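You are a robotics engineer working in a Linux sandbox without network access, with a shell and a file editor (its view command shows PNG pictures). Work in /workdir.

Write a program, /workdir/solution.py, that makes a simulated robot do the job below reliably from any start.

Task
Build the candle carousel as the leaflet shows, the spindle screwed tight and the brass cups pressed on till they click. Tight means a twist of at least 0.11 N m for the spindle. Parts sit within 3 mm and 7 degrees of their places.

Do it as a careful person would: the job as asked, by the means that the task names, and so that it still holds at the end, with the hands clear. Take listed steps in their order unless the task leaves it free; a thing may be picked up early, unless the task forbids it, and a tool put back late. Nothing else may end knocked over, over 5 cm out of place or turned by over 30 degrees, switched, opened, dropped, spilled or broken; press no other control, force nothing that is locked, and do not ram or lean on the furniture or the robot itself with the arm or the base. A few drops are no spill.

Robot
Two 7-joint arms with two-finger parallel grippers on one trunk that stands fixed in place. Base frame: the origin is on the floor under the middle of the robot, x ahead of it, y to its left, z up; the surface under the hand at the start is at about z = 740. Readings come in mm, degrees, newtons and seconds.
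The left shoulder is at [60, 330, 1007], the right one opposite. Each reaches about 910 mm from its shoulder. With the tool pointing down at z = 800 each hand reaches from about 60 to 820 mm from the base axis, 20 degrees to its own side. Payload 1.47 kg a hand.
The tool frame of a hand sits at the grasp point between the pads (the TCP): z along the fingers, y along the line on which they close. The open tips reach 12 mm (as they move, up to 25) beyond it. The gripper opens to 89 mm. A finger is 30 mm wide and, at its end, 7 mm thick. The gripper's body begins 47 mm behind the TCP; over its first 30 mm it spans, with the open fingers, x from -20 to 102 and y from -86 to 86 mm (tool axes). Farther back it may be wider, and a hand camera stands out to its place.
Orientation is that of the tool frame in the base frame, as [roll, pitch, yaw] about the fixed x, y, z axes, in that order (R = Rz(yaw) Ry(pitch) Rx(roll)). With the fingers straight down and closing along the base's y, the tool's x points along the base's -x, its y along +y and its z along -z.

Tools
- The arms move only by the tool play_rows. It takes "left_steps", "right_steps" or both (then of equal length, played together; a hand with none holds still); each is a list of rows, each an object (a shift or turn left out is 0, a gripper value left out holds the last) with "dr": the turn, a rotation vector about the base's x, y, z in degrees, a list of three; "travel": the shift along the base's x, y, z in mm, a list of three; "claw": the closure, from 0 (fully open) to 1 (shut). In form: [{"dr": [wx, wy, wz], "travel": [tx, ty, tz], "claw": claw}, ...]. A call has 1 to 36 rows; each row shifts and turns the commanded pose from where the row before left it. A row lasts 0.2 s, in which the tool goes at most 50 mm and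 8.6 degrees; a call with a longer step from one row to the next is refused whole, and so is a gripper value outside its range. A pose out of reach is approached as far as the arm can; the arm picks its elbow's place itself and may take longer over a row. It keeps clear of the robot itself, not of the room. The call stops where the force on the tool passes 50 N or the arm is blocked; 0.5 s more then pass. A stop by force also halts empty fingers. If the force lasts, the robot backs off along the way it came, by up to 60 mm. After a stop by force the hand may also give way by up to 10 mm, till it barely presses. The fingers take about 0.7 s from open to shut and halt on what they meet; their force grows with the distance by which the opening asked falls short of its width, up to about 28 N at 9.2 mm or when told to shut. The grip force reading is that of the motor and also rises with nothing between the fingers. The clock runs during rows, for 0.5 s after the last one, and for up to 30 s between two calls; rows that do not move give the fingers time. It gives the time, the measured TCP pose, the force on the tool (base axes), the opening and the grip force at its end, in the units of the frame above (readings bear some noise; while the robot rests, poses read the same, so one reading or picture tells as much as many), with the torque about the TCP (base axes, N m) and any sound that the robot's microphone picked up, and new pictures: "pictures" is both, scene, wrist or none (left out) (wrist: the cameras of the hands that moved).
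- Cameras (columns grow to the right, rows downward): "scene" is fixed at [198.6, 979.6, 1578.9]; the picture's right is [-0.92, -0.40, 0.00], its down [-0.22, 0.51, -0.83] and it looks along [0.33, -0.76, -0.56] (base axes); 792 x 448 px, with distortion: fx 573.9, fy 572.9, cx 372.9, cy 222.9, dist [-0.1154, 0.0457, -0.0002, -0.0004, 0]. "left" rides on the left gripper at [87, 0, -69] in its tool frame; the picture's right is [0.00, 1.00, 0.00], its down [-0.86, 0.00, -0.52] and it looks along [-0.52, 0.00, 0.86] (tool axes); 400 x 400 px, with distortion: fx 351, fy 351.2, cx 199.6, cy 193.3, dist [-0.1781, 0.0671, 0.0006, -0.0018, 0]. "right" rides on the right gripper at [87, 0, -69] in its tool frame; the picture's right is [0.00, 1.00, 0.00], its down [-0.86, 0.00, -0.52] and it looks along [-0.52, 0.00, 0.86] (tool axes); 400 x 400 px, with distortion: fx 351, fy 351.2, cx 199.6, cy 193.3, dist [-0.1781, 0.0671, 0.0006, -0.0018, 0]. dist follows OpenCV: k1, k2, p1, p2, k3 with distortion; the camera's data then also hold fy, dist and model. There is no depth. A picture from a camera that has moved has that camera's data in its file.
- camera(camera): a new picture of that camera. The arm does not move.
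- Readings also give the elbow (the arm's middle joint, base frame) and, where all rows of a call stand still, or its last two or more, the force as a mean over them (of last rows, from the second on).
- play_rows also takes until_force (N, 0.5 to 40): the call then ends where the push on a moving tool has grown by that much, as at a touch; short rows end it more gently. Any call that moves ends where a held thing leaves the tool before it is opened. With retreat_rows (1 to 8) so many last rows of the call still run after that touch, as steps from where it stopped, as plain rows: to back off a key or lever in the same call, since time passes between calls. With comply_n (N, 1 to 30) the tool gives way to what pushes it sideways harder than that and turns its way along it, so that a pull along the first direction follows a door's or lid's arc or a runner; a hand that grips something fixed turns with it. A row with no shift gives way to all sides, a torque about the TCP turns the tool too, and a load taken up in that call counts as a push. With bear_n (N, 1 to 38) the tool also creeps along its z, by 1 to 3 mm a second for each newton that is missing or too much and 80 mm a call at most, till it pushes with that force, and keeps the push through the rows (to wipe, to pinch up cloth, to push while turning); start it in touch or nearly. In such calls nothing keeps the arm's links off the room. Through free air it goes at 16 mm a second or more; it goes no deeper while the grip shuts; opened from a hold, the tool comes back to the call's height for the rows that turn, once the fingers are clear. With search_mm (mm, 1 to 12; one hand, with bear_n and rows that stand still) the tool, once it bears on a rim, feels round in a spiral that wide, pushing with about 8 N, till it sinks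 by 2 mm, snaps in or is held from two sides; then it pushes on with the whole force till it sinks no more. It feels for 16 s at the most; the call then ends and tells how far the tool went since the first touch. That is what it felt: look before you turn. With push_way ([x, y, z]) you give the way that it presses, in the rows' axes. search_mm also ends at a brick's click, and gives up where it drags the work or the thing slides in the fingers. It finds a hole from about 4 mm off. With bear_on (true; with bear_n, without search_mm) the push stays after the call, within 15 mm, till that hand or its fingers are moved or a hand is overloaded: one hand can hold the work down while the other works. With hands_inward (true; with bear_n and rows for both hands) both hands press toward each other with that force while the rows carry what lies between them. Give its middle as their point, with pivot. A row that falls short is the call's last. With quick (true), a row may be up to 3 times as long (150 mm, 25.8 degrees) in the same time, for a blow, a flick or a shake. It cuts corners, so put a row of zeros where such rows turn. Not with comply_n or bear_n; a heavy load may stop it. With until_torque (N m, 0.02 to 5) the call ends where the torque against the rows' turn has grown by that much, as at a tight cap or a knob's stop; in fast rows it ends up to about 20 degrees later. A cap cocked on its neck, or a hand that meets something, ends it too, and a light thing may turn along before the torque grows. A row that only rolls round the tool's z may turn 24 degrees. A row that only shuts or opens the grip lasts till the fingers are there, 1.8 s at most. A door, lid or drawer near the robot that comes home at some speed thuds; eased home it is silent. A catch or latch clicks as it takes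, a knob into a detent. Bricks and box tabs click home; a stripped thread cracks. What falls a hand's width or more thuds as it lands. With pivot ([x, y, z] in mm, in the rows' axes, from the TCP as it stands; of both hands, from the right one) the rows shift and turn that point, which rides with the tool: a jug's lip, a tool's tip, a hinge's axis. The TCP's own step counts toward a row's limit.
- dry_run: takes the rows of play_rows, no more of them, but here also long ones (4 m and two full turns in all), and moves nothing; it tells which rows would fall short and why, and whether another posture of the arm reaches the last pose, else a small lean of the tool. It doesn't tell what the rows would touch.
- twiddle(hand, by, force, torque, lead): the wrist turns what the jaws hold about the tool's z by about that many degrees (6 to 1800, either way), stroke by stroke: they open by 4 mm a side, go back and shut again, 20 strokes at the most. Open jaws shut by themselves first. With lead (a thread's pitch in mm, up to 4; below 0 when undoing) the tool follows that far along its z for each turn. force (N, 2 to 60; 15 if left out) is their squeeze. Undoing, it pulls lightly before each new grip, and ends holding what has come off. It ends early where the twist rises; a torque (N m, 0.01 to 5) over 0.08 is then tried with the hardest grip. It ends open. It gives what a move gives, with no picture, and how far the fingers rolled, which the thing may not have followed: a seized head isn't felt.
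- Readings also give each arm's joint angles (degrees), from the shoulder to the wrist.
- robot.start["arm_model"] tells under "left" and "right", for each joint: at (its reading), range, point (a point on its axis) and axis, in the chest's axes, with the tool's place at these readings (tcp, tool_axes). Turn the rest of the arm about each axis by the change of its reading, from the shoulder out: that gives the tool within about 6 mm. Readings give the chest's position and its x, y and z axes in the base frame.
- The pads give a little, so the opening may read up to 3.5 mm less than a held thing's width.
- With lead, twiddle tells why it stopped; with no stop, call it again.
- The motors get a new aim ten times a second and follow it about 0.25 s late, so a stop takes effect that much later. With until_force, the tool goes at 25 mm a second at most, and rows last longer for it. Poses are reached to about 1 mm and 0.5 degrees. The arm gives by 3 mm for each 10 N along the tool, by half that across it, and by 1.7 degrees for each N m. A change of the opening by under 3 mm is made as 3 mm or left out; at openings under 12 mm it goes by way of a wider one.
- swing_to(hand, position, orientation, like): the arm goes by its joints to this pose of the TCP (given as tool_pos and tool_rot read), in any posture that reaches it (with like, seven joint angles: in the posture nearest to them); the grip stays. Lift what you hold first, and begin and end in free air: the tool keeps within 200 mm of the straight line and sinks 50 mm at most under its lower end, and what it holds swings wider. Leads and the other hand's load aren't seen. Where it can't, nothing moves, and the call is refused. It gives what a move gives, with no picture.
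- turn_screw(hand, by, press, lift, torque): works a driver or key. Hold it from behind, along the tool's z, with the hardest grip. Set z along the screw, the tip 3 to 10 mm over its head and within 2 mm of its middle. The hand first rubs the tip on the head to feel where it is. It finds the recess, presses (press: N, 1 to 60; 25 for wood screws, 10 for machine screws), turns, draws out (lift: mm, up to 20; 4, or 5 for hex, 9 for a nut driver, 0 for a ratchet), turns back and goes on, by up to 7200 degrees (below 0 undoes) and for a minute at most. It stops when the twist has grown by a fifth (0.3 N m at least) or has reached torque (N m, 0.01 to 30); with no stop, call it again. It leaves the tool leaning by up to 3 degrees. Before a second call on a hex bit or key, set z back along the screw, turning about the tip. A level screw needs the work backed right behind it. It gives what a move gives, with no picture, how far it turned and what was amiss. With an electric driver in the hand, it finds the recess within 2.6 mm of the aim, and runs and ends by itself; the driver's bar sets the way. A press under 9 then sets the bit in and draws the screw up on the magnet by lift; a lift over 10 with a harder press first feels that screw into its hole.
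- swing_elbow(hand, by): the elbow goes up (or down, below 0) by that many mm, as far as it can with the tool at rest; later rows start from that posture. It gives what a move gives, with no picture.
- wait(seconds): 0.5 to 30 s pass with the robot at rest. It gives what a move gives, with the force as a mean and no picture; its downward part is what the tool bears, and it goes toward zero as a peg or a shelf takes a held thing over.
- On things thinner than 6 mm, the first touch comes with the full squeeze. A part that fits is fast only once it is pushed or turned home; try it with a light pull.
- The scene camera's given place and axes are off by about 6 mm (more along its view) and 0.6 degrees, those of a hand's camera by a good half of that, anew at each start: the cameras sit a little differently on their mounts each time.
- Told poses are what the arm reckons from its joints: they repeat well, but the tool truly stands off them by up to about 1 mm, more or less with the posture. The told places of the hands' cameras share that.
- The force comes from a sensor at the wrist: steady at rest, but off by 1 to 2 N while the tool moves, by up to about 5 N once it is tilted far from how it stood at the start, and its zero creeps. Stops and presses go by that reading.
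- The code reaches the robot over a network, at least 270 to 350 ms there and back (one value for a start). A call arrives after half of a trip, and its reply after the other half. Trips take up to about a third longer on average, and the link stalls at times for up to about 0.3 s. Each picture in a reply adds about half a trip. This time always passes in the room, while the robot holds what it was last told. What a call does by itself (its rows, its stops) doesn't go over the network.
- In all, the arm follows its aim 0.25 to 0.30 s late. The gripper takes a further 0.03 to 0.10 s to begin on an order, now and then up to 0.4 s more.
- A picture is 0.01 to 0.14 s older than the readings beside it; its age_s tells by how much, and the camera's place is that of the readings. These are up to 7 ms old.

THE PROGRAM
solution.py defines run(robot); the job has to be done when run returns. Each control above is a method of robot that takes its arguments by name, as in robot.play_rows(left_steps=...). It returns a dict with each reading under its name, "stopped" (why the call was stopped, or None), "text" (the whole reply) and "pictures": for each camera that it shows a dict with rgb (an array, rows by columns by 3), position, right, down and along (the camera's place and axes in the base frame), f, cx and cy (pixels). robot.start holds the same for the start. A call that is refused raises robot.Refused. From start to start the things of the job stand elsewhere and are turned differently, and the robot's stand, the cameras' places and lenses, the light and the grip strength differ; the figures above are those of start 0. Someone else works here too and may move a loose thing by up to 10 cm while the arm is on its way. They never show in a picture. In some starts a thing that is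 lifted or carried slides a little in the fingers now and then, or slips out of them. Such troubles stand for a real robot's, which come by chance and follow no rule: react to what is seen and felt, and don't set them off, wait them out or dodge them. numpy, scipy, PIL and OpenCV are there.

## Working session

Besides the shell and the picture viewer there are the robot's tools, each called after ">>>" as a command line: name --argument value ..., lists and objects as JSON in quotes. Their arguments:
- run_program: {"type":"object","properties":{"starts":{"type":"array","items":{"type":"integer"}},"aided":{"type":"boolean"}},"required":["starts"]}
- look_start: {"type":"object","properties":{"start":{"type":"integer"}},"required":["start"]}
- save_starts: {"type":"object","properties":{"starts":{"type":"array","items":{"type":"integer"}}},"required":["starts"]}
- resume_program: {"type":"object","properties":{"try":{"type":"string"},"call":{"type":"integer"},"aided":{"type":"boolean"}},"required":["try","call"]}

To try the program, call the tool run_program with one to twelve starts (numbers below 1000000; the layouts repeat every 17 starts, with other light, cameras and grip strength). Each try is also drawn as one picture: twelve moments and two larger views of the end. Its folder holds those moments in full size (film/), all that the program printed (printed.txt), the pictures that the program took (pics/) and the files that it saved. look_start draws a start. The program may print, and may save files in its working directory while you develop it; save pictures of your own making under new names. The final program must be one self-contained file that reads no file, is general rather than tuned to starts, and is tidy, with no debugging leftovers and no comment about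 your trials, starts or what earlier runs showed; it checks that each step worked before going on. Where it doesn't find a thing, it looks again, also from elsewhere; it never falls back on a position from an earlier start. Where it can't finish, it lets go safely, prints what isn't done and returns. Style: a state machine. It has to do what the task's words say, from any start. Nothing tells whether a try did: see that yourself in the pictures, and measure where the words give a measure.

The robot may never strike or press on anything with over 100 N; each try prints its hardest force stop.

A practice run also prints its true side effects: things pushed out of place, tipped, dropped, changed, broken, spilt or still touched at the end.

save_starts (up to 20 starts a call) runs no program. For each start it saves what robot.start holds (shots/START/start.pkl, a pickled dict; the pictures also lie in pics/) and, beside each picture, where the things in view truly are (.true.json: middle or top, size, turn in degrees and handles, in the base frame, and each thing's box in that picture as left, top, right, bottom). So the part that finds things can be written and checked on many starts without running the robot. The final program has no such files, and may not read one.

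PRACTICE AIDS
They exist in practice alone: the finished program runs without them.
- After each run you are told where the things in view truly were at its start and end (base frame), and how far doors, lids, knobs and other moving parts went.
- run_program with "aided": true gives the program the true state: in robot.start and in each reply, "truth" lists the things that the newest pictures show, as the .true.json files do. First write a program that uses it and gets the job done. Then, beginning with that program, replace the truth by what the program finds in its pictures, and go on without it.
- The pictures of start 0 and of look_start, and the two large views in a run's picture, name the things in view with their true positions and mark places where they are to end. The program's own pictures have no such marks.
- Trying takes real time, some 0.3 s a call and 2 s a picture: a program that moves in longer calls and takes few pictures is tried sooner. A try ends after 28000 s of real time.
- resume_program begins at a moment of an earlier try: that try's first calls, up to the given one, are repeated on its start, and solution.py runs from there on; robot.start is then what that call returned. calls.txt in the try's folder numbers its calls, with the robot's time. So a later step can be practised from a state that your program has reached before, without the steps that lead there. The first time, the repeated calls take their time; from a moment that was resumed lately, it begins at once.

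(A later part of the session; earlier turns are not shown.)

```bash
cd /workdir/dev; cat m6_job.py
```

```text
# ---------------------------------------------------------------- the job, as a state machine

HOVER, THREAD = 14.0, 6.0
PATIENCE, MOST_STATES = 70, 700


class Job:
    """Each state is a method that does its part, checks it, and returns the next state."""

    def __init__(self, robot):
        self.cell = Cell(robot)
        self.eyes = Eyes(self.cell)
        self.thing = self.seat = None
        self.views, self.spots, self.setbacks, self.doubtful = [], [], [], []
        self.surveys = self.effort = self.to_turn = 0
        self.base_placed = self.tight = self.inspected = False

    def run(self, state):
        for _ in range(MOST_STATES):
            if not state or self.effort > PATIENCE:
                break
            dbg_state(self, state)
            self.effort += 1
            try:
                state = state()
            except (Trouble, ArithmeticError, LookupError, ValueError) as trouble:
                dbg("TROUBLE", __import__("traceback").format_exc(-2))
                print(f"{state.__name__}: {trouble}")
                state = self.recover
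        self.finish()

    @property
    def base(self):
        return self.cell.all_of(BASE)[0]

    def mounted(self, kind):
        return [thing for thing in self.cell.all_of(kind) if thing.host]

    def open_seats(self):
        """The kind of part and the seats (host, offset) of the leaflet's first unfinished step."""
        hubs = self.mounted(HUB)
        steps = [(SPINDLE, [(self.base, pose(EZ * BASE_TOP))]),
                 (CUP, [(self.base, pose(stud)) for stud in STUDS]),
                 (CANDLE, [(cup, pose(EZ * CUP_FLOOR)) for cup in self.mounted(CUP)]),
                 (HUB, [(spindle, pose(EZ * HUB_SEAT)) for spindle in self.mounted(SPINDLE)]),
                 (VANE, [(hub, slot) for hub in hubs for slot in SLOTS[0::2]]),
                 (VANE, [(hub, slot) for hub in hubs for slot in SLOTS[1::2]])]
        for kind, seats in steps:
            seats = [(host, offset) for host, offset in seats
                     if not any(t.host is host and norm(t.offset[:3, 3] - offset[:3, 3]) < 12 for t in self.mounted(kind))]
            if seats:
                return kind, seats
        return None, []

    def base_spots(self):
        """Places for the base as (cost, pose): in reach of both hands, with room round it, above all to the vanes."""
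        base, cell = self.base, self.cell
        grid = np.r_[np.mgrid[370:600:15, -150:240:15, TABLE:TABLE + 1].reshape(3, -1).T, [base.pose[:3, 3]]]
        costs = sum(0.004 * np.maximum(0, norm(grid[:, :2] - shoulder[:2]) - 560) ** 2 for shoulder in SHOULDER.values())
        costs += 6 * (norm(grid - base.pose[:3, 3]) > 1) + 0.002 * np.maximum(0, 400 - grid[:, 0]) ** 2
        for cloud, wanted in [(t.cloud, 230 if t.kind is VANE else 140) for t in cell.things if t is not base] + [(cell.room.cloud, 120)]:
            gap = cKDTree(cloud[:, :2]).query(grid[:, :2])[0]
            costs += 0.002 * np.maximum(0, wanted - gap) ** 2 + 1000 * (gap < 97)
        return [(costs[k], pose(grid[k], base.pose[:3, :3])) for k in np.argsort(costs)[:6]]

    def planner(self):
        if self.thing.kind is BASE:
            return Planner(self.cell, self.thing, self.spots)
        return Planner(self.cell, self.thing, [(0, host.pose @ offset) for host, offset in self.open_seats()[1]])

    # ---- getting to know the workplace

    def orient(self):
        cell = self.cell
        views = [cell.view_of(name, picture) for name, picture in cell.reading["pictures"].items()]
        elsewhere = [200, 320, 60]
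        while not self.eyes.find_room(views):
            if not elsewhere:
                raise Trouble("the racks are not to be seen")
            views += self.eyes.look_at("left", [640, elsewhere.pop(0), TABLE], (430,), (56, 48), lambda sight: abs(heading(sight)))
        return self.survey

    def survey(self):
        cell = self.cell
        if any(thing.hand for thing in cell.things):
            return self.put_down
        self.views = self.eyes.survey((0, 40, -40)[self.surveys % 3])
        self.surveys += 1
        if not cell.things:
            cell.things = [Thing(CANDLE, cell.room.pose @ pose(hole)) for hole in Room.HOLES]
        self.eyes.take_stock(self.views, np.array([600, 0]), 900)
        if not cell.all_of(BASE):
            raise Trouble("the base is not to be seen")
        cell.floor = TABLE + 55
        return self.calibrate if cell.doubt > 1 else self.choose

    def calibrate(self):
        cell = self.cell
        self.eyes.calibrate(self.base)
        for view in self.views:
            view.place(cell.mounts[view.name])
            view.doubt = 1.5
        racks = Body(Room.RACKS, cell.room.pose, LEVEL)
        fit([racks], self.views, cell.shapes()[:-1])
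        dbg("room", racks.pose[:3, 3], heading(racks.pose[:, 0]), racks.support, racks.count)
        if racks.good(0.5, 60):
            cell.room = Room(racks.pose)
        self.eyes.take_stock(self.views, np.array([600, 0]), 900)
        return self.choose

    # ---- fetching a part

    def choose(self):
        cell = self.cell
        if any(thing.hand for thing in cell.things):
            return self.bring
        if not self.base_placed:
            self.spots, self.thing = self.base_spots(), self.base
            dbg("base spots", [(c, T[:2, 3]) for c, T in self.spots[:3]])
            if norm(self.spots[0][1][:3, 3] - self.base.pose[:3, 3]) > 1:
                return self.locate
            self.base_placed = True
        if self.doubtful:
            self.thing = self.doubtful.pop(0)
            return self.check_seat if self.thing.host else self.choose
        if self.mounted(SPINDLE) and not self.tight:
            return self.screw_in if self.to_turn > 0 else self.tighten
        kind, seats = self.open_seats()
        if not kind:
            return None if self.inspected else self.inspect
        loose = [thing for thing in cell.all_of(kind) if thing.loose]
        if not loose:
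            return self.survey
        self.thing = min(loose, key=lambda thing: norm(thing.spot - self.base.spot) + 300 * len(self.failed_on(thing)))
        return self.locate

    def failed_on(self, thing):
        return [grasp for spot, grasp in self.setbacks if norm(spot - thing.spot) < 25]

    def locate(self):
        kind, spot = self.thing.kind, self.thing.spot
        self.views = self.eyes.look_twice(marks_of(self.thing), (230, 280) if kind.reach < 80 else (290, 250), [self.thing])
        seen = [thing for thing in self.eyes.take_stock(self.views, spot, 150) if thing.kind is kind]
        if not seen:
            return self.survey
        self.thing = min(seen, key=lambda thing: norm(thing.spot - spot))
        return self.pick if norm(self.thing.spot - spot) < 40 else self.locate

    def pick(self):
        cell, thing = self.cell, self.thing
        stance = self.planner().pick(self.failed_on(thing))
        self.setbacks.append((thing.spot, stance and stance.grasp))
        if not stance or len(self.failed_on(thing)) % 4 == 0:
            return self.drag
        hand, grasp, self.inspected = stance.hand, stance.grasp, False
        dbg("pick", hand, thing.kind.grasps.index(grasp), stance.cost, stance.q, stance.tool[:3, 2])
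        cell.park(OTHER[hand])
        cell.set_opening(hand, grasp.opening)
        cell.go(hand, stance.back)
        view = cell.look(hand)
        evidence = [Evidence(view, cell.shapes([thing]))]
        body = self.eyes.refit(thing, self.views + [view], evidence, view)
        dbg("  before", body.support, body.count, body.match, apart(body.pose, thing.pose))
        part = like(thing.kind, body.pose, stance.part)
        if not body.good() or body.match < 0.4 or norm(put(part, thing.kind.anchor) - thing.spot) > 5 or apart(part, stance.part)[1] > 15:
            return self.locate
        cell.close_on(hand, grasp, part @ grasp.tool)
        thing.rest, thing.hand, thing.grasp, self.seat = part[:3, :3], hand, grasp, self.seat_under(thing)
        thing.in_hand = grasp.in_hand if not np.allclose(grasp.in_hand @ grasp.tool, np.eye(4)) else inv(cell.tool(hand)) @ part
        if self.seat:
            return self.mount
        dbg("  slide", stance.slide)
        if stance.slide.any():
            cell.move(hand, shifted(cell.tool(hand), stance.slide + EZ * 2), 4)
        cell.move(hand, shifted(cell.tool(hand), EZ * 25), 5)
        return self.bring

    def drag(self):
        """With no grasp to be had, press on the part with shut fingers and draw it to a better place."""
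        cell, thing = self.cell, self.thing
        stance = self.planner().drag()
        if not stance:
            raise Trouble(f"there is no getting at a {thing.kind.name} as it lies")
        hand = stance.hand
        dbg("drag", hand, stance.cost, stance.slide, stance.tool[:3, 3], stance.tool[:3, 2], stance.q)
        cell.park(OTHER[hand])
        cell.set_opening(hand, 0)
        cell.go(hand, stance.back)
        cell.move(hand, shifted(stance.tool, EZ * 4), 8, 0.6)
        cell.engaged[hand] = 0
        if cell.glide(hand, shifted(stance.tool, EZ * -5), 2, until_force=3):
            dbg("  pressed", cell.tool(hand)[:3, 3] - stance.tool[:3, 3], cell.force(hand))
            cell.glide(hand, shifted(cell.tool(hand), stance.slide), 5, bear_n=4, push_way=[0, 0, -1])
            dbg("  dragged", cell.tool(hand)[:3, 3] - stance.tool[:3, 3], cell.force(hand))
            thing.pose = shifted(thing.pose, stance.slide)
        cell.move(hand, shifted(cell.tool(hand), EZ * 45), 8)
        del cell.engaged[hand]
        return self.locate

    def seat_under(self, thing):
        """The open seat that a part has entered part of the way, if any."""
        kind, seats = self.open_seats()
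        for host, offset in seats if thing.kind is kind else ():
            seat = host.pose @ offset
            foot = put(inv(seat) @ thing.pose, kind.foot) - kind.foot
            if norm(foot[:2]) < 4 and abs(foot[2]) < kind.depth - 2 and apart(like(kind, thing.pose, seat), seat)[1] < 10:
                return host, offset
        return None

    def hand_over(self):
        cell, thing, giver = self.cell, self.thing, self.thing.hand
        meeting = self.planner().meeting()
        if not meeting:
            return self.put_down
        taker, grasp = OTHER[giver], meeting.onward.grasp
        dbg("meeting", meeting.cost, meeting.tool[:3, 3], meeting.tool[:3, 2], meeting.onward.tool[:3, 2], meeting.q, meeting.onward.q)
        cell.park(taker)
        cell.go(giver, meeting.q)
        planned = meeting.onward.tool @ grasp.in_hand
        wish = lambda sight: 0.01 * (angle(sight, meeting.onward.tool[:3, 2]) - 70) ** 2
        views = [cell.look(giver)] + self.eyes.look_at(taker, marks_of(thing), (240, 290), STEEP + (20, 5), wish, [thing])
        self.eyes.measure_held(thing, views, views[0])
        tool = like(thing.kind, thing.pose, planned) @ grasp.tool
        back = follow(taker, meeting.onward.back, drawn_back(tool))
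        if back is None or not self.hands_fit(giver, grasp, tool):
            return self.hand_over
        cell.set_opening(taker, grasp.opening)
        cell.go(taker, back, False)
        views.append(cell.look(taker))
        body = self.eyes.held_body(thing, views, views[-1])
        part = like(thing.kind, body.pose, planned)
        if not self.hands_fit(giver, grasp, part @ grasp.tool):
            return self.hand_over
        cell.close_on(taker, grasp, part @ grasp.tool)
        thing.hand, thing.grasp, thing.in_hand = taker, grasp, inv(cell.tool(taker)) @ part
        cell.disengage(giver)
        return self.bring

    def hands_fit(self, giver, grasp, tool):
        return box_gap(grasp.boxes, put(inv(tool) @ self.cell.tool(giver), box_points(self.thing.grasp.boxes))) > 4

    def put_down(self):
        """Lay the held part on a free spot: upright if it can stand, or else as it lay before."""
        cell, thing, hand = self.cell, self.thing, self.thing.hand
        stance = self.planner().resting(hand, thing.grasp, thing.in_hand, [thing.rest, *thing.kind.rests[::25]])
        if not stance:
            raise Trouble(f"no place to lay the {thing.kind.name} down")
        self.set_down(stance)
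        return self.locate

    def set_down(self, stance):
        cell, hand = self.cell, self.thing.hand
        above = follow(hand, stance.q, shifted(stance.tool, EZ * HOVER))
        cell.go(hand, stance.q if above is None else above)
        cell.glide(hand, shifted(stance.tool, EZ * -3), 2, until_force=4)
        dbg("  lowered", cell.tool(hand)[2, 3] - stance.tool[2, 3], cell.force(hand))
        self.thing.hand = None
        cell.disengage(hand)

    # ---- mounting it

    def bring(self):
        cell, thing, hand = self.cell, self.thing, self.thing.hand
        planner = self.planner()
        stance = thing.grasp.fitting and planner.placing(hand, thing.grasp, thing.in_hand, planner.goals, cell.joints(hand))
        if not stance:
            return self.hand_over
        dbg("bring", stance.cost, stance.q, stance.tool[:3, 2])
        if thing.kind is BASE:
            self.set_down(stance)
            self.base_placed = True
            return self.inspect
        above = follow(hand, stance.q, shifted(stance.tool, EZ * (thing.kind.depth + HOVER + 22 * (thing.kind is VANE))))
        if above is None:
            return self.hand_over
        cell.park(OTHER[hand])
        cell.go(hand, above)
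        self.seat = min(self.open_seats()[1], key=lambda seat: norm((seat[0].pose @ seat[1] - stance.part)[:3, 3]))
        return self.aim

    def goal_tool(self, height=0.0):
        """The tool's pose with the held part at a height over its seat."""
        host, offset = self.seat
        return like(self.thing.kind, host.pose @ offset @ pose(EZ * height), self.thing.pose) @ inv(self.thing.in_hand)

    def aim(self):
        """Bring the part's foot square over its seat, by the hand's own camera and the other's from the side."""
        cell, thing, hand, host = self.cell, self.thing, self.thing.hand, self.seat[0]
        foot = put(host.pose @ self.seat[1], thing.kind.foot) + EZ * thing.kind.depth
        marks = foot + np.outer((26, 18, 8, 0, -4), EZ)
        own = cell.tool(hand)[:3, :3] @ LENS[:3, 2]
        wish = lambda sight: 25 * (unit(sight[:2]) @ unit(own[:2])) ** 2
        side = self.eyes.look_at(OTHER[hand], marks, (230, 280), SHALLOW, wish, [thing, host])
        if not side:
            raise Trouble(f"the {OTHER[hand]} camera gets no view of the seat")
        for leeway in (1, 1, 1.3, 1.7, 2.5):
            views = [cell.look(hand)] + (side or [cell.look(OTHER[hand])])
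            side = []
            if not self.eyes.measure_held(thing, views, views[0], host):
                raise Trouble(f"the {host.kind.name} doesn't show below the {thing.kind.name}")
            hover = self.goal_tool(thing.kind.depth + HOVER)
            miss, twist = put(hover @ thing.in_hand, thing.kind.foot) - put(thing.pose, thing.kind.foot), apart(hover, cell.tool(hand))[1]
            dbg("  aim", miss, twist)
            if norm(miss[:2]) > 15 or twist > 12:
                return self.bring
            cell.move(hand, hover, 4, 0.3)
            dbg("  moved", (cell.tool(hand) - hover)[:3, 3])
            if norm(miss) < 1.5 * leeway and twist < max(1.5, 80 / thing.kind.reach) * leeway:
                cell.move(hand, self.goal_tool(thing.kind.depth + 5), 4, 0.3)
                return self.mount
        raise Trouble(f"the {thing.kind.name} doesn't come to rest over its seat")

    def height(self):
        """How far the held part is above its seat."""
        return (self.cell.tool(self.thing.hand) - self.goal_tool())[2, 3]

    def mount(self):
        cell, thing, hand, kind = self.cell, self.thing, self.thing.hand, self.thing.kind
        zero, cell.sounds = cell.force(hand), []
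        stop = cell.glide(hand, self.goal_tool(-6), 2, until_force=4)
        dbg("  touch", bool(stop), self.height(), cell.force(hand), zero)
        clearance = {SPINDLE: THREAD + 2.5, CUP: 3.6}.get(kind, 2.5)
        if self.height() > max(clearance, kind.depth - 6):
            cell.play(hand, [{}] * 2, bear_n=6, search_mm=4, push_way=[0, 0, -1])
            dbg("  search", self.height(), cell.force(hand), cell.reading["text"][:400])
        if kind is SPINDLE:
            home = self.height() < clearance and self.catch_thread()
        elif kind is CUP:
            home = self.push(zero, (10, 16, 22, 28, 34, 39, 43, 46, 48, 48) if self.height() < clearance else ())
        else:
            self.push(zero, (5, 8) if self.height() > 0.5 else ())
            home = self.height() < clearance
        if not home:
            cell.move(hand, self.goal_tool(kind.depth + HOVER), 4)
            raise Trouble(f"the {kind.name} doesn't go home")
        if kind is VANE and len(self.mounted(VANE)) == KIT[VANE] - 1:
            hub = self.seat[0]
            self.eyes.reseat(hub, turned(hub.pose, align(hub.pose[:3, 2], EZ), put(hub.pose, EZ * HUB.depth)))
            cell.glide(hand, self.goal_tool(), 1)
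        thing.hand, (thing.host, thing.offset) = None, self.seat
        self.effort, cell.unrest, self.setbacks, self.doubtful = 0, 0, [], [thing]
        cell.disengage(hand)
        views = [cell.look(h) for h in HANDS]
        dbg("  truth", [(t["name"], t["centre"], t["tilt"]) for t in cell.reading.get("truth", []) if norm(np.array(t["centre"])[:2] - self.base.spot[:2]) < 130])
        if kind is not VANE:
            self.eyes.track_base(self.base, views)
        if kind is CUP or self.eyes.sits(thing, views):
            self.doubtful = []
        return self.choose

    def push(self, zero, forces):
        """Press the part down harder and harder till it clicks, and ease off again. Tells whether it clicked."""
        cell, hand = self.cell, self.thing.hand
        clicked = False
        for force in forces:
            cell.press(hand, force, zero)
            dbg("  press", force, self.height(), cell.force(hand) - zero, np.array(cell.reading[hand + "_ft_torque"]))
            clicked = any("snap" in sound or "click" in sound for sound in cell.sounds)
            if clicked:
                break
        for _ in range(4):
            if cell.press(hand, 0, zero) < 4:
                break
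        return clicked

    def catch_thread(self):
        """Turn the spindle back as far as the wrist goes, then forward, pressing lightly."""
        cell, hand = self.cell, self.thing.hand
        pivot = (self.thing.pose - cell.tool(hand))[:3, 3].tolist()
        back = round((cell.joints(hand)[6] * MIRROR[hand][6] + 120) / 8)
        for rows in ([{"dr": [0, 0, 8]}] * back, [{"dr": [0, 0, -8]}] * 31):
            stop = cell.play(hand, rows, bear_n=4, pivot=pivot)
            dbg("  thread", stop, self.height(), cell.force(hand), cell.joints(hand))
        self.to_turn = 360 * THREAD
        return True

    # ---- screwing the spindle down

    def grip_collar(self):
        """Take the spindle's collar from above with the handier hand; returns the hand and its pose."""
        cell, spindle = self.cell, self.mounted(SPINDLE)[0]
        grasp, lift = next(g for g in SPINDLE.grasps if g.fitting), EZ * (BASE_TOP + 2)
        middle, before = np.array([0, 0, 0, 120, 0, 70, 0]), self.base.pose[:3, 3]
        planner = Planner(cell, spindle, [(0, shifted(self.base.pose, lift))])
        stance = min(filter(None, (planner.placing(h, grasp, grasp.in_hand, planner.goals, middle) for h in HANDS)), key=lambda s: s.cost)
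        hand = stance.hand
        cell.park(OTHER[hand])
        cell.set_opening(hand, grasp.opening)
        cell.go(hand, stance.back)
        view = cell.look(hand)
        if not self.eyes.track_base(self.base, [view], view) or norm(self.base.pose[:3, 3] - before) > 20:
            raise Trouble("the base is not where it was")
        tool = shifted(stance.tool, self.base.pose[:3, 3] - before)
        dbg("  collar", hand, stance.q, tool[:3, 3] - stance.tool[:3, 3])
        cell.close_on(hand, grasp, tool)
        return hand, tool

    def screw_in(self):
        cell = self.cell
        hand, tool = self.grip_collar()
        while self.to_turn > 30:
            reply = cell.call("twiddle", hand=hand, by=min(self.to_turn, 720), force=15, lead=1.0)
            self.to_turn -= max(90, reply["fingers rolled"])
            dbg("  twiddle", self.to_turn, reply["stopped"], cell.tool(hand)[:3, 3] - tool[:3, 3])
            axes = cell.tool(hand)[:3, :3]
            cell.move(hand, pose(tool[:3, 3], align(axes[:, 2], -EZ) @ axes), 5, 0.5)
        self.to_turn = 0
        cell.disengage(hand)
        return self.tighten

    def tighten(self):
        """Turn on in small steps, bearing down so that the base holds, till the wrist reads enough twist."""
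        cell = self.cell
        hand, _ = self.grip_collar()
        zero, twists = cell.reading[hand + "_ft_torque"][2], []
        while not self.tight and len(twists) < 24:
            cell.play(hand, [{"dr": [0, 0, -1.2]}] * 4, bear_n=13 + min(len(twists) // 2, 6))
            twists.append(cell.reading[hand + "_ft_torque"][2] - zero)
            self.tight = len(twists) > 1 and min(twists[-2:]) > 0.165
        dbg("  twists", zero, twists)
        self.to_turn = 0 if self.tight else 500
        cell.disengage(hand)
        return self.inspect

    # ---- checking the work, and getting out of trouble

    def inspect(self):
        """Look the carousel over; parts that don't clearly sit in their places get a closer look."""
        parts = [thing for thing in self.cell.things if thing.host]
        marks = np.concatenate([marks_of(thing)[::3] for thing in parts] + [marks_of(self.base)])
        tall = self.mounted(HUB)
        views = self.eyes.look_twice(marks, (380, 430) if tall else (290, 340), parts + [self.base], SIDEWAYS if tall else STEEP)
        if not self.eyes.track_base(self.base, views):
            return self.survey
        fast = [CUP] + [SPINDLE] * self.tight
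        self.doubtful = [thing for thing in parts if thing.kind not in fast and not self.eyes.sits(thing, views)]
        self.inspected = True
        return self.choose

    def check_seat(self):
        thing = self.thing
        self.views = self.eyes.look_twice(marks_of(thing), (230, 280), [thing], SIDEWAYS)
        if self.eyes.sits(thing, self.views):
            return self.choose
        body, off, twist = self.eyes.seated_body(thing, self.views, LOOSE)
        if body.good(0.7, 30) and body.match > 0.5 and (off > 3.5 or twist > 7) and thing.kind is not SPINDLE:
            if not any(other.host is thing for other in self.cell.things):
                print(f"a {thing.kind.name} sits {off:.0f} mm and {twist:.0f} degrees off: it is set anew")
                thing.host, thing.pose = None, body.pose
                return self.pick
        elif body.match < 0.1 and body.in_sight > 100:
            print(f"a {thing.kind.name} is missing from its place")
            for other in [other for other in self.cell.things if other.host is thing] + [thing]:
                other.lose()
            return self.locate
        return self.choose

    def recover(self):
        cell = self.cell
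        cell.unrest += 1
        for hand in HANDS:
            if cell.load(hand):
                cell.set_opening(hand, 0)
            else:
                cell.disengage(hand)
        if not cell.room:
            return self.orient
        return self.inspect if cell.all_of(BASE) and cell.doubt <= 1 else self.survey

    def finish(self):
        """Empty and clear the hands, and say what isn't done."""
        cell = self.cell
        for hand in HANDS:
            with contextlib.suppress(Trouble):
                if cell.load(hand):
                    self.put_down()
            with contextlib.suppress(Trouble):
                cell.disengage(hand)
        for hand in HANDS:
            with contextlib.suppress(Trouble):
                cell.park(hand)
        undone = [f"{count - len(self.mounted(kind))} {kind.name}(s) not mounted" for kind, count in KIT.items()
                  if kind is not BASE and len(self.mounted(kind)) < count] + ["spindle not tight"] * (not self.tight)
        print("Not done: " + ", ".join(undone) if undone else "The carousel is built.")


def run(robot):
    job = Job(robot)
    job.run(job.orient)
```

```bash
cd /workdir/dev; cat m5b_eyes.py
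```

```text
# ---------------------------------------------------------------- finding and measuring things

STEEP, SIDEWAYS, SHALLOW = (50, 62, 38, 74), (36, 26, 48), (22, 32, 12, 44)
IN_GRIP, SEATED, SNUG = (5.0, 0.3, 5.0, 0.4, 6.0, 0.8), (3.0, 3.0, 1.5, 1.5, 1.5, 3.0), (0.7, 0.7, 0.7, 1.0, 1.0, 1.0)
PADS = EZ * 15


def like(kind, T, model):
    """A round part's pose, spun about its axis so that it comes nearest to another pose."""
    return pose(T[:3, 3], align(model[:3, 2], T[:3, 2]) @ model[:3, :3]) if kind.round else T


def between_pads(in_hand, nominal):
    """The nearest pose in the grip that differs from the nominal one only by a slide and a turn along the pads."""
    T = turned(nominal, rot_y(turn_of(in_hand[:3, :3] @ nominal[:3, :3].T)[1]), PADS)
    return shifted(T, (put(in_hand @ inv(T), PADS) - PADS) * [1, 0, 1])


def marks_of(thing):
    return thing.cloud[::len(thing.kind.cloud) // 12]


def away_from(views, degrees=55):
    """Prices lines of sight by how near they are to those of earlier pictures."""
    return lambda sight: sum(0.02 * max(0, degrees - angle(sight, view.pose[:3, 2])) ** 2 for view in views)


class Eyes:
    """Takes pictures from chosen places and keeps the cell's things up to date."""

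    def __init__(self, cell):
        self.cell = cell

    def look_at(self, hand, marks, ranges, elevations, wish=None, ignore=(), opening=89):
        """A list with a picture of the marks, or an empty one. With no hand named, the handier free one looks alone."""
        cell = self.cell
        hands = [h for h in HANDS if hand in (h, None) and not cell.load(h)]
        trials = [view_trials(cell, h, marks, ranges, elevations, wish, ignore, not hand) for h in hands]
        failed = []
        for stance in itertools.islice(best_first(itertools.chain(*trials)), 60):
            if len(failed) < 5 and all(other.hand != stance.hand or abs(other.q - stance.q)[:6].max() > 25 for other in failed):
                with contextlib.suppress(NoWay, Refusal):
                    if not hand:
                        cell.park(OTHER[stance.hand])
                    cell.go(stance.hand, stance.q, False)
                    cell.set_opening(stance.hand, opening)
                    return [cell.look(stance.hand)]
                failed.append(stance)
        return []

    def look_twice(self, marks, ranges, ignore, elevations=STEEP):
        views = self.look_at(None, marks, ranges, elevations, None, ignore)
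        if not views:
            raise Trouble("no camera gets a view of the place")
        return views + self.look_at(views[0].name, marks, ranges, elevations, away_from(views), ignore)

    def find_room(self, views):
        """Find the two racks, by which the rest of the room is known."""
        solids = Room.RACKS + [Solid(CANDLE.solids[0].corners + hole, GOLD) for hole in Room.HOLES]
        surface, evidence = np.r_[skin(solids[:2], 14), skin(solids[2:], 8) * ([1] * 7 + [3])], [Evidence(v, []) for v in views]
        grid = np.mgrid[400:860:8, -150:520:8, TABLE:TABLE + 1, -6:7:4].reshape(4, -1).T
        k = weigh(evidence, surface, rot_z(grid[:, 3]), grid[:, :3])[0].argmax()
        body = Body(solids, pose(grid[k, :3], rot_z(grid[k, 3])), LEVEL)
        fit([body], views)
        dbg("room", body.pose[:3, 3], heading(body.pose[:, 0]), body.support, body.count)
        if body.good(0.6, 80):
            self.cell.room = Room(body.pose)
        return body.good(0.6, 80)

    def survey(self, shift):
        """Pictures of the whole table from above; 'shift' varies the viewpoints from round to round."""
        cell, views = self.cell, []
        wall, kit = cell.room.pose[1, 3] + Room.RIGHT_WALL, cell.room.pose[1, 3] + 200
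        rows = np.linspace(kit - 110, wall + 130, 4)
        for hand, ys in zip(HANDS, (rows[:2], rows[2:])):
            cell.park(OTHER[hand])
            for x, y in zip((420, 740, 740, 420), ys[[0, 0, 1, 1]]):
                wanted = rot_z(shift) @ unit([0.4, 0, -0.9])
                views += self.look_at(hand, [x, y, TABLE], (420, 380), (66, 56, 46), lambda sight: 0.3 * angle(sight, wanted))
        for hand in HANDS:
            whites = [view.white for view in views if view.name == hand]
            if whites:
                cell.whites.setdefault(hand, np.median(whites, axis=0))
        return views

    def calibrate(self, base):
        """Find how each camera sits on its hand, from pictures of the base and of the hand's own pads."""
        cell, views, pads = self.cell, [], []
        for hand in HANDS:
            cell.park(OTHER[hand])
            own = []
            for distance, elevations in ((215, STEEP), (215, STEEP), (300, STEEP), (230, (36, 48)), (215, STEEP)):
                for view in self.look_at(hand, base.spot, (distance, distance + 40), elevations, away_from(own, 65), [base], 45):
                    own.append(view)
                    pads.append(Body(hand_solids(cell.opening(hand)), cell.tool(hand), FIXED, only=view))
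            views += own
        self.track_base(base, views)
        body = Body(BASE.solids, base.pose, LEVEL)
        for view in views:
            view.doubt = 0.6
        for _ in range(2):
            fit([body] + pads, views, cell.shapes([base]), (14, 10, 6, 3, 2), mounts=cell.mounts)
        dbg("calibrated", body.support, body.count, [p.support for p in pads], [(m[:3, 3], turn_of(m[:3, :3])) for m in cell.mounts.values()])
        if not body.good(0.6, 200):
            cell.mounts = {hand: np.eye(4) for hand in HANDS}
            raise Trouble("the pictures of the base don't agree")
        base.pose, cell.doubt = body.pose, 1.0

    def refit(self, thing, views, evidence, datum=None):
        """Fit a loose thing where it is believed to be."""
        kind, screens, fits = thing.kind, self.cell.shapes([thing]), []
        for T in [thing.pose] + ([] if kind.twin is None or thing.pose[2, 2] > 0.95 else [thing.pose @ kind.twin]):
            body = Body(kind.solids, T, LEVEL if kind is BASE else LOOSE, feet=kind.hull)
            fit([body], views, screens, datum=datum)
            body = settle(kind, body, views, screens, datum)
            fits.append((body.rate(kind, evidence) * body.support, body))
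        return max(fits, key=lambda entry: entry[0])[1]

    def track_base(self, base, views, datum=None):
        """Follow the base, with all that is on it, to where the pictures show it."""
        cell = self.cell
        carousel = [thing for thing in cell.things if thing.host or thing is base]
        evidence = [Evidence(view, cell.shapes([base])) for view in views]
        body = self.refit(base, views, evidence, datum)
        if not body.good(0.6, 90) and (not body.good(0.5, 30) or body.match < 0.3):
            screens = cell.shapes(carousel)
            body = search(BASE, [Evidence(view, screens) for view in views], screens, base.spot, 140)
        if not body:
            return False
        base.pose = like(BASE, body.pose, base.pose)
        cell.update_poses()
        return self.spin_base(base, views, 175)

    def spin_base(self, base, views, span):
        brass = [thing for thing in self.cell.things if thing.host and thing.kind.key == GOLD]
        ring = np.array([(0, 0, 3), (1, 0, 3), (-1, 0, 3), (0, 1, 3), (0, -1, 3)])
        marks = [stud + ring for stud in STUDS] + [put(inv(base.pose) @ t.pose, ring * [9, 9, 0] + t.kind.anchor) for t in brass]
        T = spun_to_marks(views, self.cell.shapes(brass + [base]), base.pose, np.concatenate(marks), span, colour_cue(GOLD))
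        if T is not None:
            base.pose = T
            self.cell.update_poses()
        return T is not None

    def spin_hub(self, hub, views, span):
        """Read the hub's turn from its blades, and then from its empty slots."""
        cell = self.cell
        vanes = [thing for thing in cell.things if thing.host is hub]
        if vanes and span > 20:
            marks = np.concatenate([put(vane.offset, [(x, 0, 12.9) for x in (50, 62, 74, 86)]) for vane in vanes])
            T = spun_to_marks(views, cell.shapes(vanes + [hub]), hub.pose, marks, span, colour_cue(RED))
            if T is None:
                return False
            self.reseat(hub, T)
        empty = [slot for slot in SLOTS if all(apart(slot, vane.offset)[1] > 30 for vane in vanes)]
        if not empty:
            return True
        marks = np.concatenate([put(slot, [(x, 0, SLOT_DEPTH - TAB - 1.2) for x in (2, 6, 10, 14, 18)]) for slot in empty])
        screens = cell.shapes([hub]) + [(HUB.solids[1:2], hub.pose)]
        T = spun_to_marks(views, screens, hub.pose, marks, 8 if vanes else 31, slot_cue)
        if T is not None:
            self.reseat(hub, T)
        return T is not None

    def reseat(self, thing, T):
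        """Take a measured pose as that of the base or of a part mounted on it."""
        if thing.host:
            thing.offset = inv(thing.host.pose) @ T
        thing.pose = T
        self.cell.update_poses()

    def take_stock(self, views, near, radius):
        """Check the loose things round a place and look for others there. Returns those that were seen well."""
        cell, seen = self.cell, []
        for base in cell.all_of(BASE):
            if any(view.within(view.pixels(base.spot), 30) for view in views):
                self.track_base(base, views)
                seen.append(base)
        loose = [thing for thing in cell.things if thing.loose and thing.kind is not BASE]
        evidence = [Evidence(view, cell.shapes(loose)) for view in views]
        for thing in loose:
            showing = [e for e in evidence if e.view.within(e.view.pixels(thing.spot), 10)]
            if not showing or norm(thing.spot[:2] - near[:2]) > radius:
                continue
            body = self.refit(thing, [e.view for e in showing], showing)
            dbg("  refit", thing.kind.name, thing.spot, body.support, body.count, body.match, body.in_sight)
            if body.good(0.65) and body.match > 0.45 and (not thing.kind.stands or body.pose[2, 2] > 0.999):
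                thing.pose = body.pose
                seen.append(thing)
            elif body.in_sight > 150:
                cell.things.remove(thing)
        for item in evidence:
            item.explain([(thing.kind.solids, thing.pose) for thing in cell.things if thing.loose])
        for kind in KIT:
            seen += self.discover(kind, evidence, near, radius, seen)
        return seen

    def discover(self, kind, evidence, near, radius, seen):
        """New things of a kind where the pictures show colours that nothing known explains."""
        cell, found, tried = self.cell, [], []
        for _ in range(KIT[kind] + 5):
            spare = [thing for thing in cell.all_of(kind) if thing.loose and thing not in seen + found and kind is not BASE]
            if len(cell.all_of(kind)) - len(spare) >= KIT[kind]:
                break
            spots = np.concatenate([item.seeds(kind.key, TABLE + 15, 4) for item in evidence])
            spots = spots[(norm(spots[:, :2] - near[:2]) < radius) & (cell.room.gap(spots) > 0) & (spots[:, 0] > 190)]
            for core in tried:
                spots = spots[norm(spots - core) > max(25, 0.5 * kind.reach)]
            crowd = cKDTree(spots).query_ball_point(spots, 20, return_length=True) if len(spots) else np.zeros(1)
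            if crowd.max() < 8:
                break
            core = spots[crowd.argmax()]
            showing = [e for e in evidence if e.view.within(e.view.pixels(core), 6)]
            body = search(kind, showing, cell.shapes(), core, 25 + 0.7 * kind.reach)
            if not body or not body.good(0.8):
                wider = search(kind, showing, cell.shapes(), core, 25 + 0.7 * kind.reach, True) if kind is not BASE else None
                body = max(filter(None, (body, wider)), key=lambda b: b.support + b.match, default=None)
            dbg("  search", kind.name, core, crowd.max(), body and (put(body.pose, kind.anchor), body.support, body.count, body.match))
            if not body or body.support + body.match < 1.1:
                tried.append(core)
                continue
            if len(cell.all_of(kind)) >= KIT[kind]:
                cell.things.remove(min(spare, key=lambda thing: norm(thing.spot - core)))
            found.append(Thing(kind, body.pose))
            cell.things.append(found[-1])
            for item in evidence:
                item.explain([(kind.solids, body.pose)])
        return found

    def held_body(self, thing, views, datum):
        """Fit a held part, allowing for a slide or turn between the pads."""
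        cell, kind, tool = self.cell, thing.kind, self.cell.tool(thing.hand)
        screens = cell.shapes([thing])
        evidence = [Evidence(view, screens) for view in views]

        def fitted(T):
            body = Body(kind.solids, T, IN_GRIP, tool[:3, :3], put(inv(T) @ tool, PADS))
            fit([body], views, screens, datum=datum)
            return body.rate(kind, evidence) * body.support, body

        in_hand = between_pads(thing.in_hand, thing.grasp.in_hand)
        merit, body = fitted(tool @ in_hand)
        if not body.good(0.7) or body.match < 0.5:
            slides = np.mgrid[-24:25:3, -24:25:3, -90:91:5].reshape(3, -1).T
            rotations = rot_y(slides[:, 2])
            positions = put(tool, rotations @ (in_hand[:3, 3] - PADS) + PADS + slides[:, :2] @ [EX, EZ])
            rotations = tool[:3, :3] @ rotations @ in_hand[:3, :3]
            score = weigh(evidence, kind.skin, rotations, positions)[0] - norm(slides * [2, 2, 1])
            for _ in range(4):
                k = score.argmax()
                score[norm((slides - slides[k]) * [2, 2, 1]) < 16] = -np.inf
                worth, other = fitted(pose(positions[k], rotations[k]))
                if worth > 1.15 * max(merit, 0) + 30 and other.good(0.5):
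                    merit, body = worth, other
        dbg("  held", kind.name, body.support, body.count, body.match, (inv(tool) @ body.pose)[:3, 3] - thing.in_hand[:3, 3], apart(body.pose, thing.pose))
        if not body.good(0.4, 12):
            raise Trouble(f"the {kind.name} doesn't show in the {thing.hand} hand")
        return body

    def fit_with_host(self, body, thing, host, views, datum=None):
        """Fit a part and its host in the same pictures, and take over the host's pose. False if it doesn't show."""
        cell, base = self.cell, self.cell.all_of(BASE)[0]
        target = Body(host.kind.solids, host.pose, SEATED if host.kind is HUB else LEVEL)
        fit([body, target], views, cell.shapes([thing, host]), (12, 8, 4, 2), datum)
        dbg("  host", host.kind.name, target.support, target.count, target.pose[:3, 3] - host.pose[:3, 3], apart(target.pose, host.pose), [v.drift for v in views])
        if not target.good(0.4, 20):
            return False
        T = target.pose if host.kind is BASE else like(host.kind, target.pose, host.pose)
        self.reseat(base, shifted(base.pose, T[:3, 3] - host.pose[:3, 3]))
        self.reseat(host, T)
        return True

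    def measure_held(self, thing, views, datum, host=None):
        """Measure a held part in the grip, and in the same pictures the host that it is to go on."""
        cell = self.cell
        body = self.held_body(thing, views, datum)
        if host and host.kind is not HUB:
            self.track_base(cell.all_of(BASE)[0], views, datum)
        if host and not self.fit_with_host(body, thing, host, views, datum):
            return False
        thing.in_hand = inv(cell.tool(thing.hand)) @ like(thing.kind, body.pose, thing.pose)
        cell.update_poses()
        return not host or host.kind is not HUB or self.spin_hub(host, views, 175)

    def seated_body(self, thing, views, spread):
        """Fit a mounted part; returns the body and how far (mm, degrees) it is from its seat."""
        if thing.host.kind is HUB:
            self.spin_hub(thing.host, views, 175)
        body = Body(thing.kind.solids, thing.pose, spread)
        self.fit_with_host(body, thing, thing.host, views)
        body.rate(thing.kind, [Evidence(view, self.cell.shapes([thing])) for view in views])
        T = like(thing.kind, body.pose, thing.pose)
        off, twist = norm(put(T, thing.kind.foot) - put(thing.pose, thing.kind.foot)), apart(T, thing.pose)[1]
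        dbg("  seated", thing.kind.name, body.support, body.count, body.match, body.in_sight, (inv(thing.pose) @ T)[:3, 3], turn_of((inv(thing.pose) @ T)[:3, :3]))
        return body, off, twist

    def sits(self, thing, views):
        body, off, twist = self.seated_body(thing, views, SNUG)
        return body.good(0.5) and body.match > (0.15 if body.good(0.8, 25) else 0.3) and off < 2.5 and twist < 5.5
```

```bash
cd /workdir/dev; cat t7.py; cat m2b_fit.py | head -150; nproc; df -h /workdir | tail -1; du -sh /workdir/runs
```

```text
from off import *
L=log((20,5)); print(L[626][2]['text'][:0], L[626][1])
job,st=state((20,5),622,name='put_down'); c=job.cell; h='right'; a=c.surroundings(h); e=c.end(h)
q0=np.array(L[625][2]['right_joint angles']); q1=np.array(L[626][1]['like']); qs=np.array(L[626][2]['right_joint angles'])
for s in np.linspace(0,1,8):
    q=q0+s*(q1-q0); print(q.round(),tool_at(h,q)[:3,3].round(),a.gaps(q,e).round(), round(apart(tool_at(h,q),tool_at(h,qs))[1]), balls_at(h,q,e)[0][0,:,1].min().round())
print(qs,tool_at(h,qs)[:3,3].round(),a.gaps(qs,e)); print(L[626][2]['t']-L[625][2]['t'])
# ---------------------------------------------------------------- fitting shapes to pictures

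LOOSE = (8.0, 8.0, 8.0, 10.0, 10.0, 10.0)
LEVEL = (8.0, 8.0, 0.6, 0.15, 0.15, 10.0)
FIXED = (1e-3,) * 6


class Body:
    """A shape whose pose is being fitted. 'spread' is the doubt about it along and about 'axes'.

    It shows in one picture only if that is named; with 'feet', the lowest of them likely touches the table.
    """

    def __init__(self, solids, T, spread=LOOSE, axes=None, pivot=None, only=None, feet=None):
        self.solids, self.pose, self.spread, self.only, self.feet = solids, T.copy(), np.array(spread, float), only, feet
        self.axes = np.eye(3) if axes is None else axes
        self.pivot = np.mean([s.middle for s in solids], axis=0) if pivot is None else pivot
        self.support, self.count, self.match, self.in_sight = 0.0, 0, 0.0, 0.0

    def good(self, support=0.6, count=15):
        return self.support >= support and self.count >= count

    def rate(self, kind, evidence):
        """Note how well the colours bear the pose out; returns the area that they confirm."""
        confirmed, self.in_sight = weigh(evidence, kind.skin, self.pose[None, :3, :3], self.pose[None, :3, 3])[:, 0]
        self.match = confirmed / max(self.in_sight, 1)
        return confirmed


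def fit(bodies, views, screens=(), reaches=(10, 6, 3, 2), datum=None, mounts=None):
    """Move the bodies till their outlines lie on the pictures' edges.

    Each picture but the datum may shift a little, since an arm stands off its told pose. With mounts
    (a pose for each hand's camera) the cameras' places on their mounts are fitted too.
    """
    names = list(mounts or ())
    first_view, first_mount = 6 * len(bodies), 6 * len(bodies) + 4 * len(views)
    spread = np.concatenate([b.spread for b in bodies] + [[1e-3 if v is datum else v.doubt] * 3 + [0.3] for v in views]
                            + [[4, 4, 4, 0.5, 0.5, 0.5]] * len(names))
    total = np.zeros(len(spread))
    for final, reach in [(False, r) for r in reaches] + [(True, 2)]:
        rows, offsets, weights, tallies = [], [], [], np.zeros((len(bodies), 2))
        for (i, body), (j, view) in itertools.product(enumerate(bodies), enumerate(views)):
            if body.only not in (None, view):
                continue
            drift = total[first_view + 4 * j:][:4]
            view.drift = drift[:3].copy()
            T = body.pose if body.only else shifted(body.pose, drift[:3])
            hiding = list(screens) + [(b.solids, shifted(b.pose, drift[:3])) for b in bodies if b is not body and not b.only]
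            outline = view.outline(body.solids, T, [] if body.only else view.screens + hiding)
            if len(outline) < 3:
                continue
            offset = view.edges(outline, T, reach) - drift[3]
            tallies[i] += (abs(offset) < 1.3).sum(), len(offset)
            outline, offset = outline[np.isfinite(offset)], offset[np.isfinite(offset)]
            points = put(T, outline[:, :3])
            slope = view.slopes(points, outline[:, 3:5])
            row = np.zeros((len(points), len(spread)))
            row[:, 6 * i:6 * i + 6] = np.c_[slope @ body.axes, np.radians(np.cross(points - put(T, body.pivot), slope)) @ body.axes]
            if not body.only:
                row[:, first_view + 4 * j:][:, :4] = np.c_[slope, np.ones(len(points))]
            if view.name in names:
                axes = view.pose[:3, :3]
                row[:, first_mount + 6 * names.index(view.name):][:, :6] = \
                    -np.c_[slope @ axes, np.radians(np.cross(points - view.eye, slope)) @ axes]
            rows.append(row)
            offsets.append(offset)
            weights.append(np.full(len(offset), 4 * min(1, 50 / max(len(offset), 1))))
        for body, (matched, count) in zip(bodies, tallies):
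            body.support, body.count = matched / max(count, 1), int(matched)
        if final or not rows:
            return
        for i, body in enumerate(bodies):
            foot = None if body.feet is None else min(put(body.pose, body.feet), key=lambda point: point[2])
            if foot is not None and foot[2] < TABLE + 1 + views[0].doubt:
                rows.append(np.zeros((1, len(spread))))
                rows[-1][0, 6 * i:6 * i + 6] = 0.5 * np.r_[EZ, np.radians(np.cross(foot - put(body.pose, body.pivot), EZ))]
                offsets.append([0.5 * (TABLE - foot[2])])
                weights.append([4 if foot[2] > TABLE - 1 else 40])
        rows, offsets, weights = np.concatenate(rows), np.concatenate(offsets), np.concatenate(weights)
        step = np.zeros(len(spread))
        for scale in (1.0, 0.6, 0.35, 0.25, 0.25):
            weighted = rows.T * (weights / (1 + ((offsets - rows @ step) / max(0.5, scale * reach)) ** 2))
            step = np.linalg.solve(weighted @ rows + np.diag(spread ** -2), weighted @ offsets - total * spread ** -2)
        total += step
        for i, body in enumerate(bodies):
            move, spin = step[6 * i:6 * i + 6].reshape(2, 3) @ body.axes.T
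            body.pose = shifted(turned(body.pose, turn(spin), put(body.pose, body.pivot)), move)
        for k, name in enumerate(names):
            move, spin = step[first_mount + 6 * k:][:6].reshape(2, 3)
            mounts[name] = mounts[name] @ pose(move, turn(spin))
        for view in views:
            if view.name in names:
                view.place(mounts[view.name])


class Evidence:
    """What speaks for and against each material at each pixel, with known things left out."""

    CELL = 3

    def __init__(self, view, known):
        self.view, self.cells = view, -(-view.size // self.CELL)[::-1]
        self.rays = view.rays((np.indices(self.cells)[::-1].reshape(2, -1).T + 0.5) * self.CELL - 0.5)
        self.depth = np.full(view.size[::-1], 1e5, np.float32)
        self.taken = np.zeros(view.maps.shape, bool)
        self.explain(view.screens + known)

    def explain(self, shapes):
        def spread(cells):
            grown = cv2.dilate(cells.reshape(*self.cells, -1).astype(np.float32), np.ones((3, 3)))
            return grown.repeat(self.CELL, 0).repeat(self.CELL, 1)[:self.view.size[1], :self.view.size[0]]

        depth, material, number = cast(self.view.eye, shapes, self.rays)
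        self.depth = np.minimum(self.depth, -spread(-np.minimum(depth, 1e5)))
        self.taken |= spread((number >= 0)[:, None] & ((material[:, None] == range(6)) | np.isin(material, (GREY, BLACK))[:, None])) > 0
        maps = self.view.maps
        self.votes = maps * np.where(self.taken, 0.5, 1.3).astype(np.float32) - 0.3 - 0.7 * maps[..., GREY:GREY + 1]
        self.free = maps * ~(self.taken | self.taken[..., WOOD:WOOD + 1])

    def seeds(self, material, height, spacing):
        """Rays through unexplained pixels of a material, about 'spacing' mm apart at that height."""
        mask = cv2.blur(np.ascontiguousarray(self.free[..., material]), (3, 3)) > 0.6
        pixels = np.argwhere(mask)[::2, ::-1].astype(float)
        if not len(pixels):
            return np.zeros((0, 3))
        spots = self.view.on_level(pixels, height)
        spots = spots[norm(spots - self.view.eye) < 1600]
        return spots[np.unique((spots / spacing).round(), axis=0, return_index=True)[1]]

    def weigh(self, surface, rotations, positions):
        """For each pose, the area (mm2) that the picture confirms less the area it denies, and the area in sight."""
        points = np.einsum("nij,kj->nki", rotations, surface[:, :3]) + positions[:, None]
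        sight = unit(np.einsum("nji,nj->ni", rotations, self.view.eye - points.mean(1)))
        area = np.maximum(sight @ surface[:, 3:6].T, 0) * surface[:, 7]
        xy, depth = self.view.flat(points)
        pixels = self.view.distort(xy)
        u, v = np.moveaxis(np.clip(pixels.round(), 0, self.view.size - 1).astype(int), -1, 0)
        area = area * self.view.within(pixels, 0) * (depth > 10) * (self.depth[v, u] > depth - 4)
        return (self.votes[v, u, surface[:, 6].astype(int)] * area).sum(1), area.sum(1)


def weigh(evidence, surface, rotations, positions):
    total = np.zeros((2, len(positions)))
    for start in range(0, len(positions), 4000):
        part = slice(start, start + 4000)
        for item in evidence:
            total[:, part] += item.weigh(surface, rotations[part], positions[part])
    return total

2
/dev/vda        252G  6.0G   76G   8% /
4.6G	/workdir/runs
```

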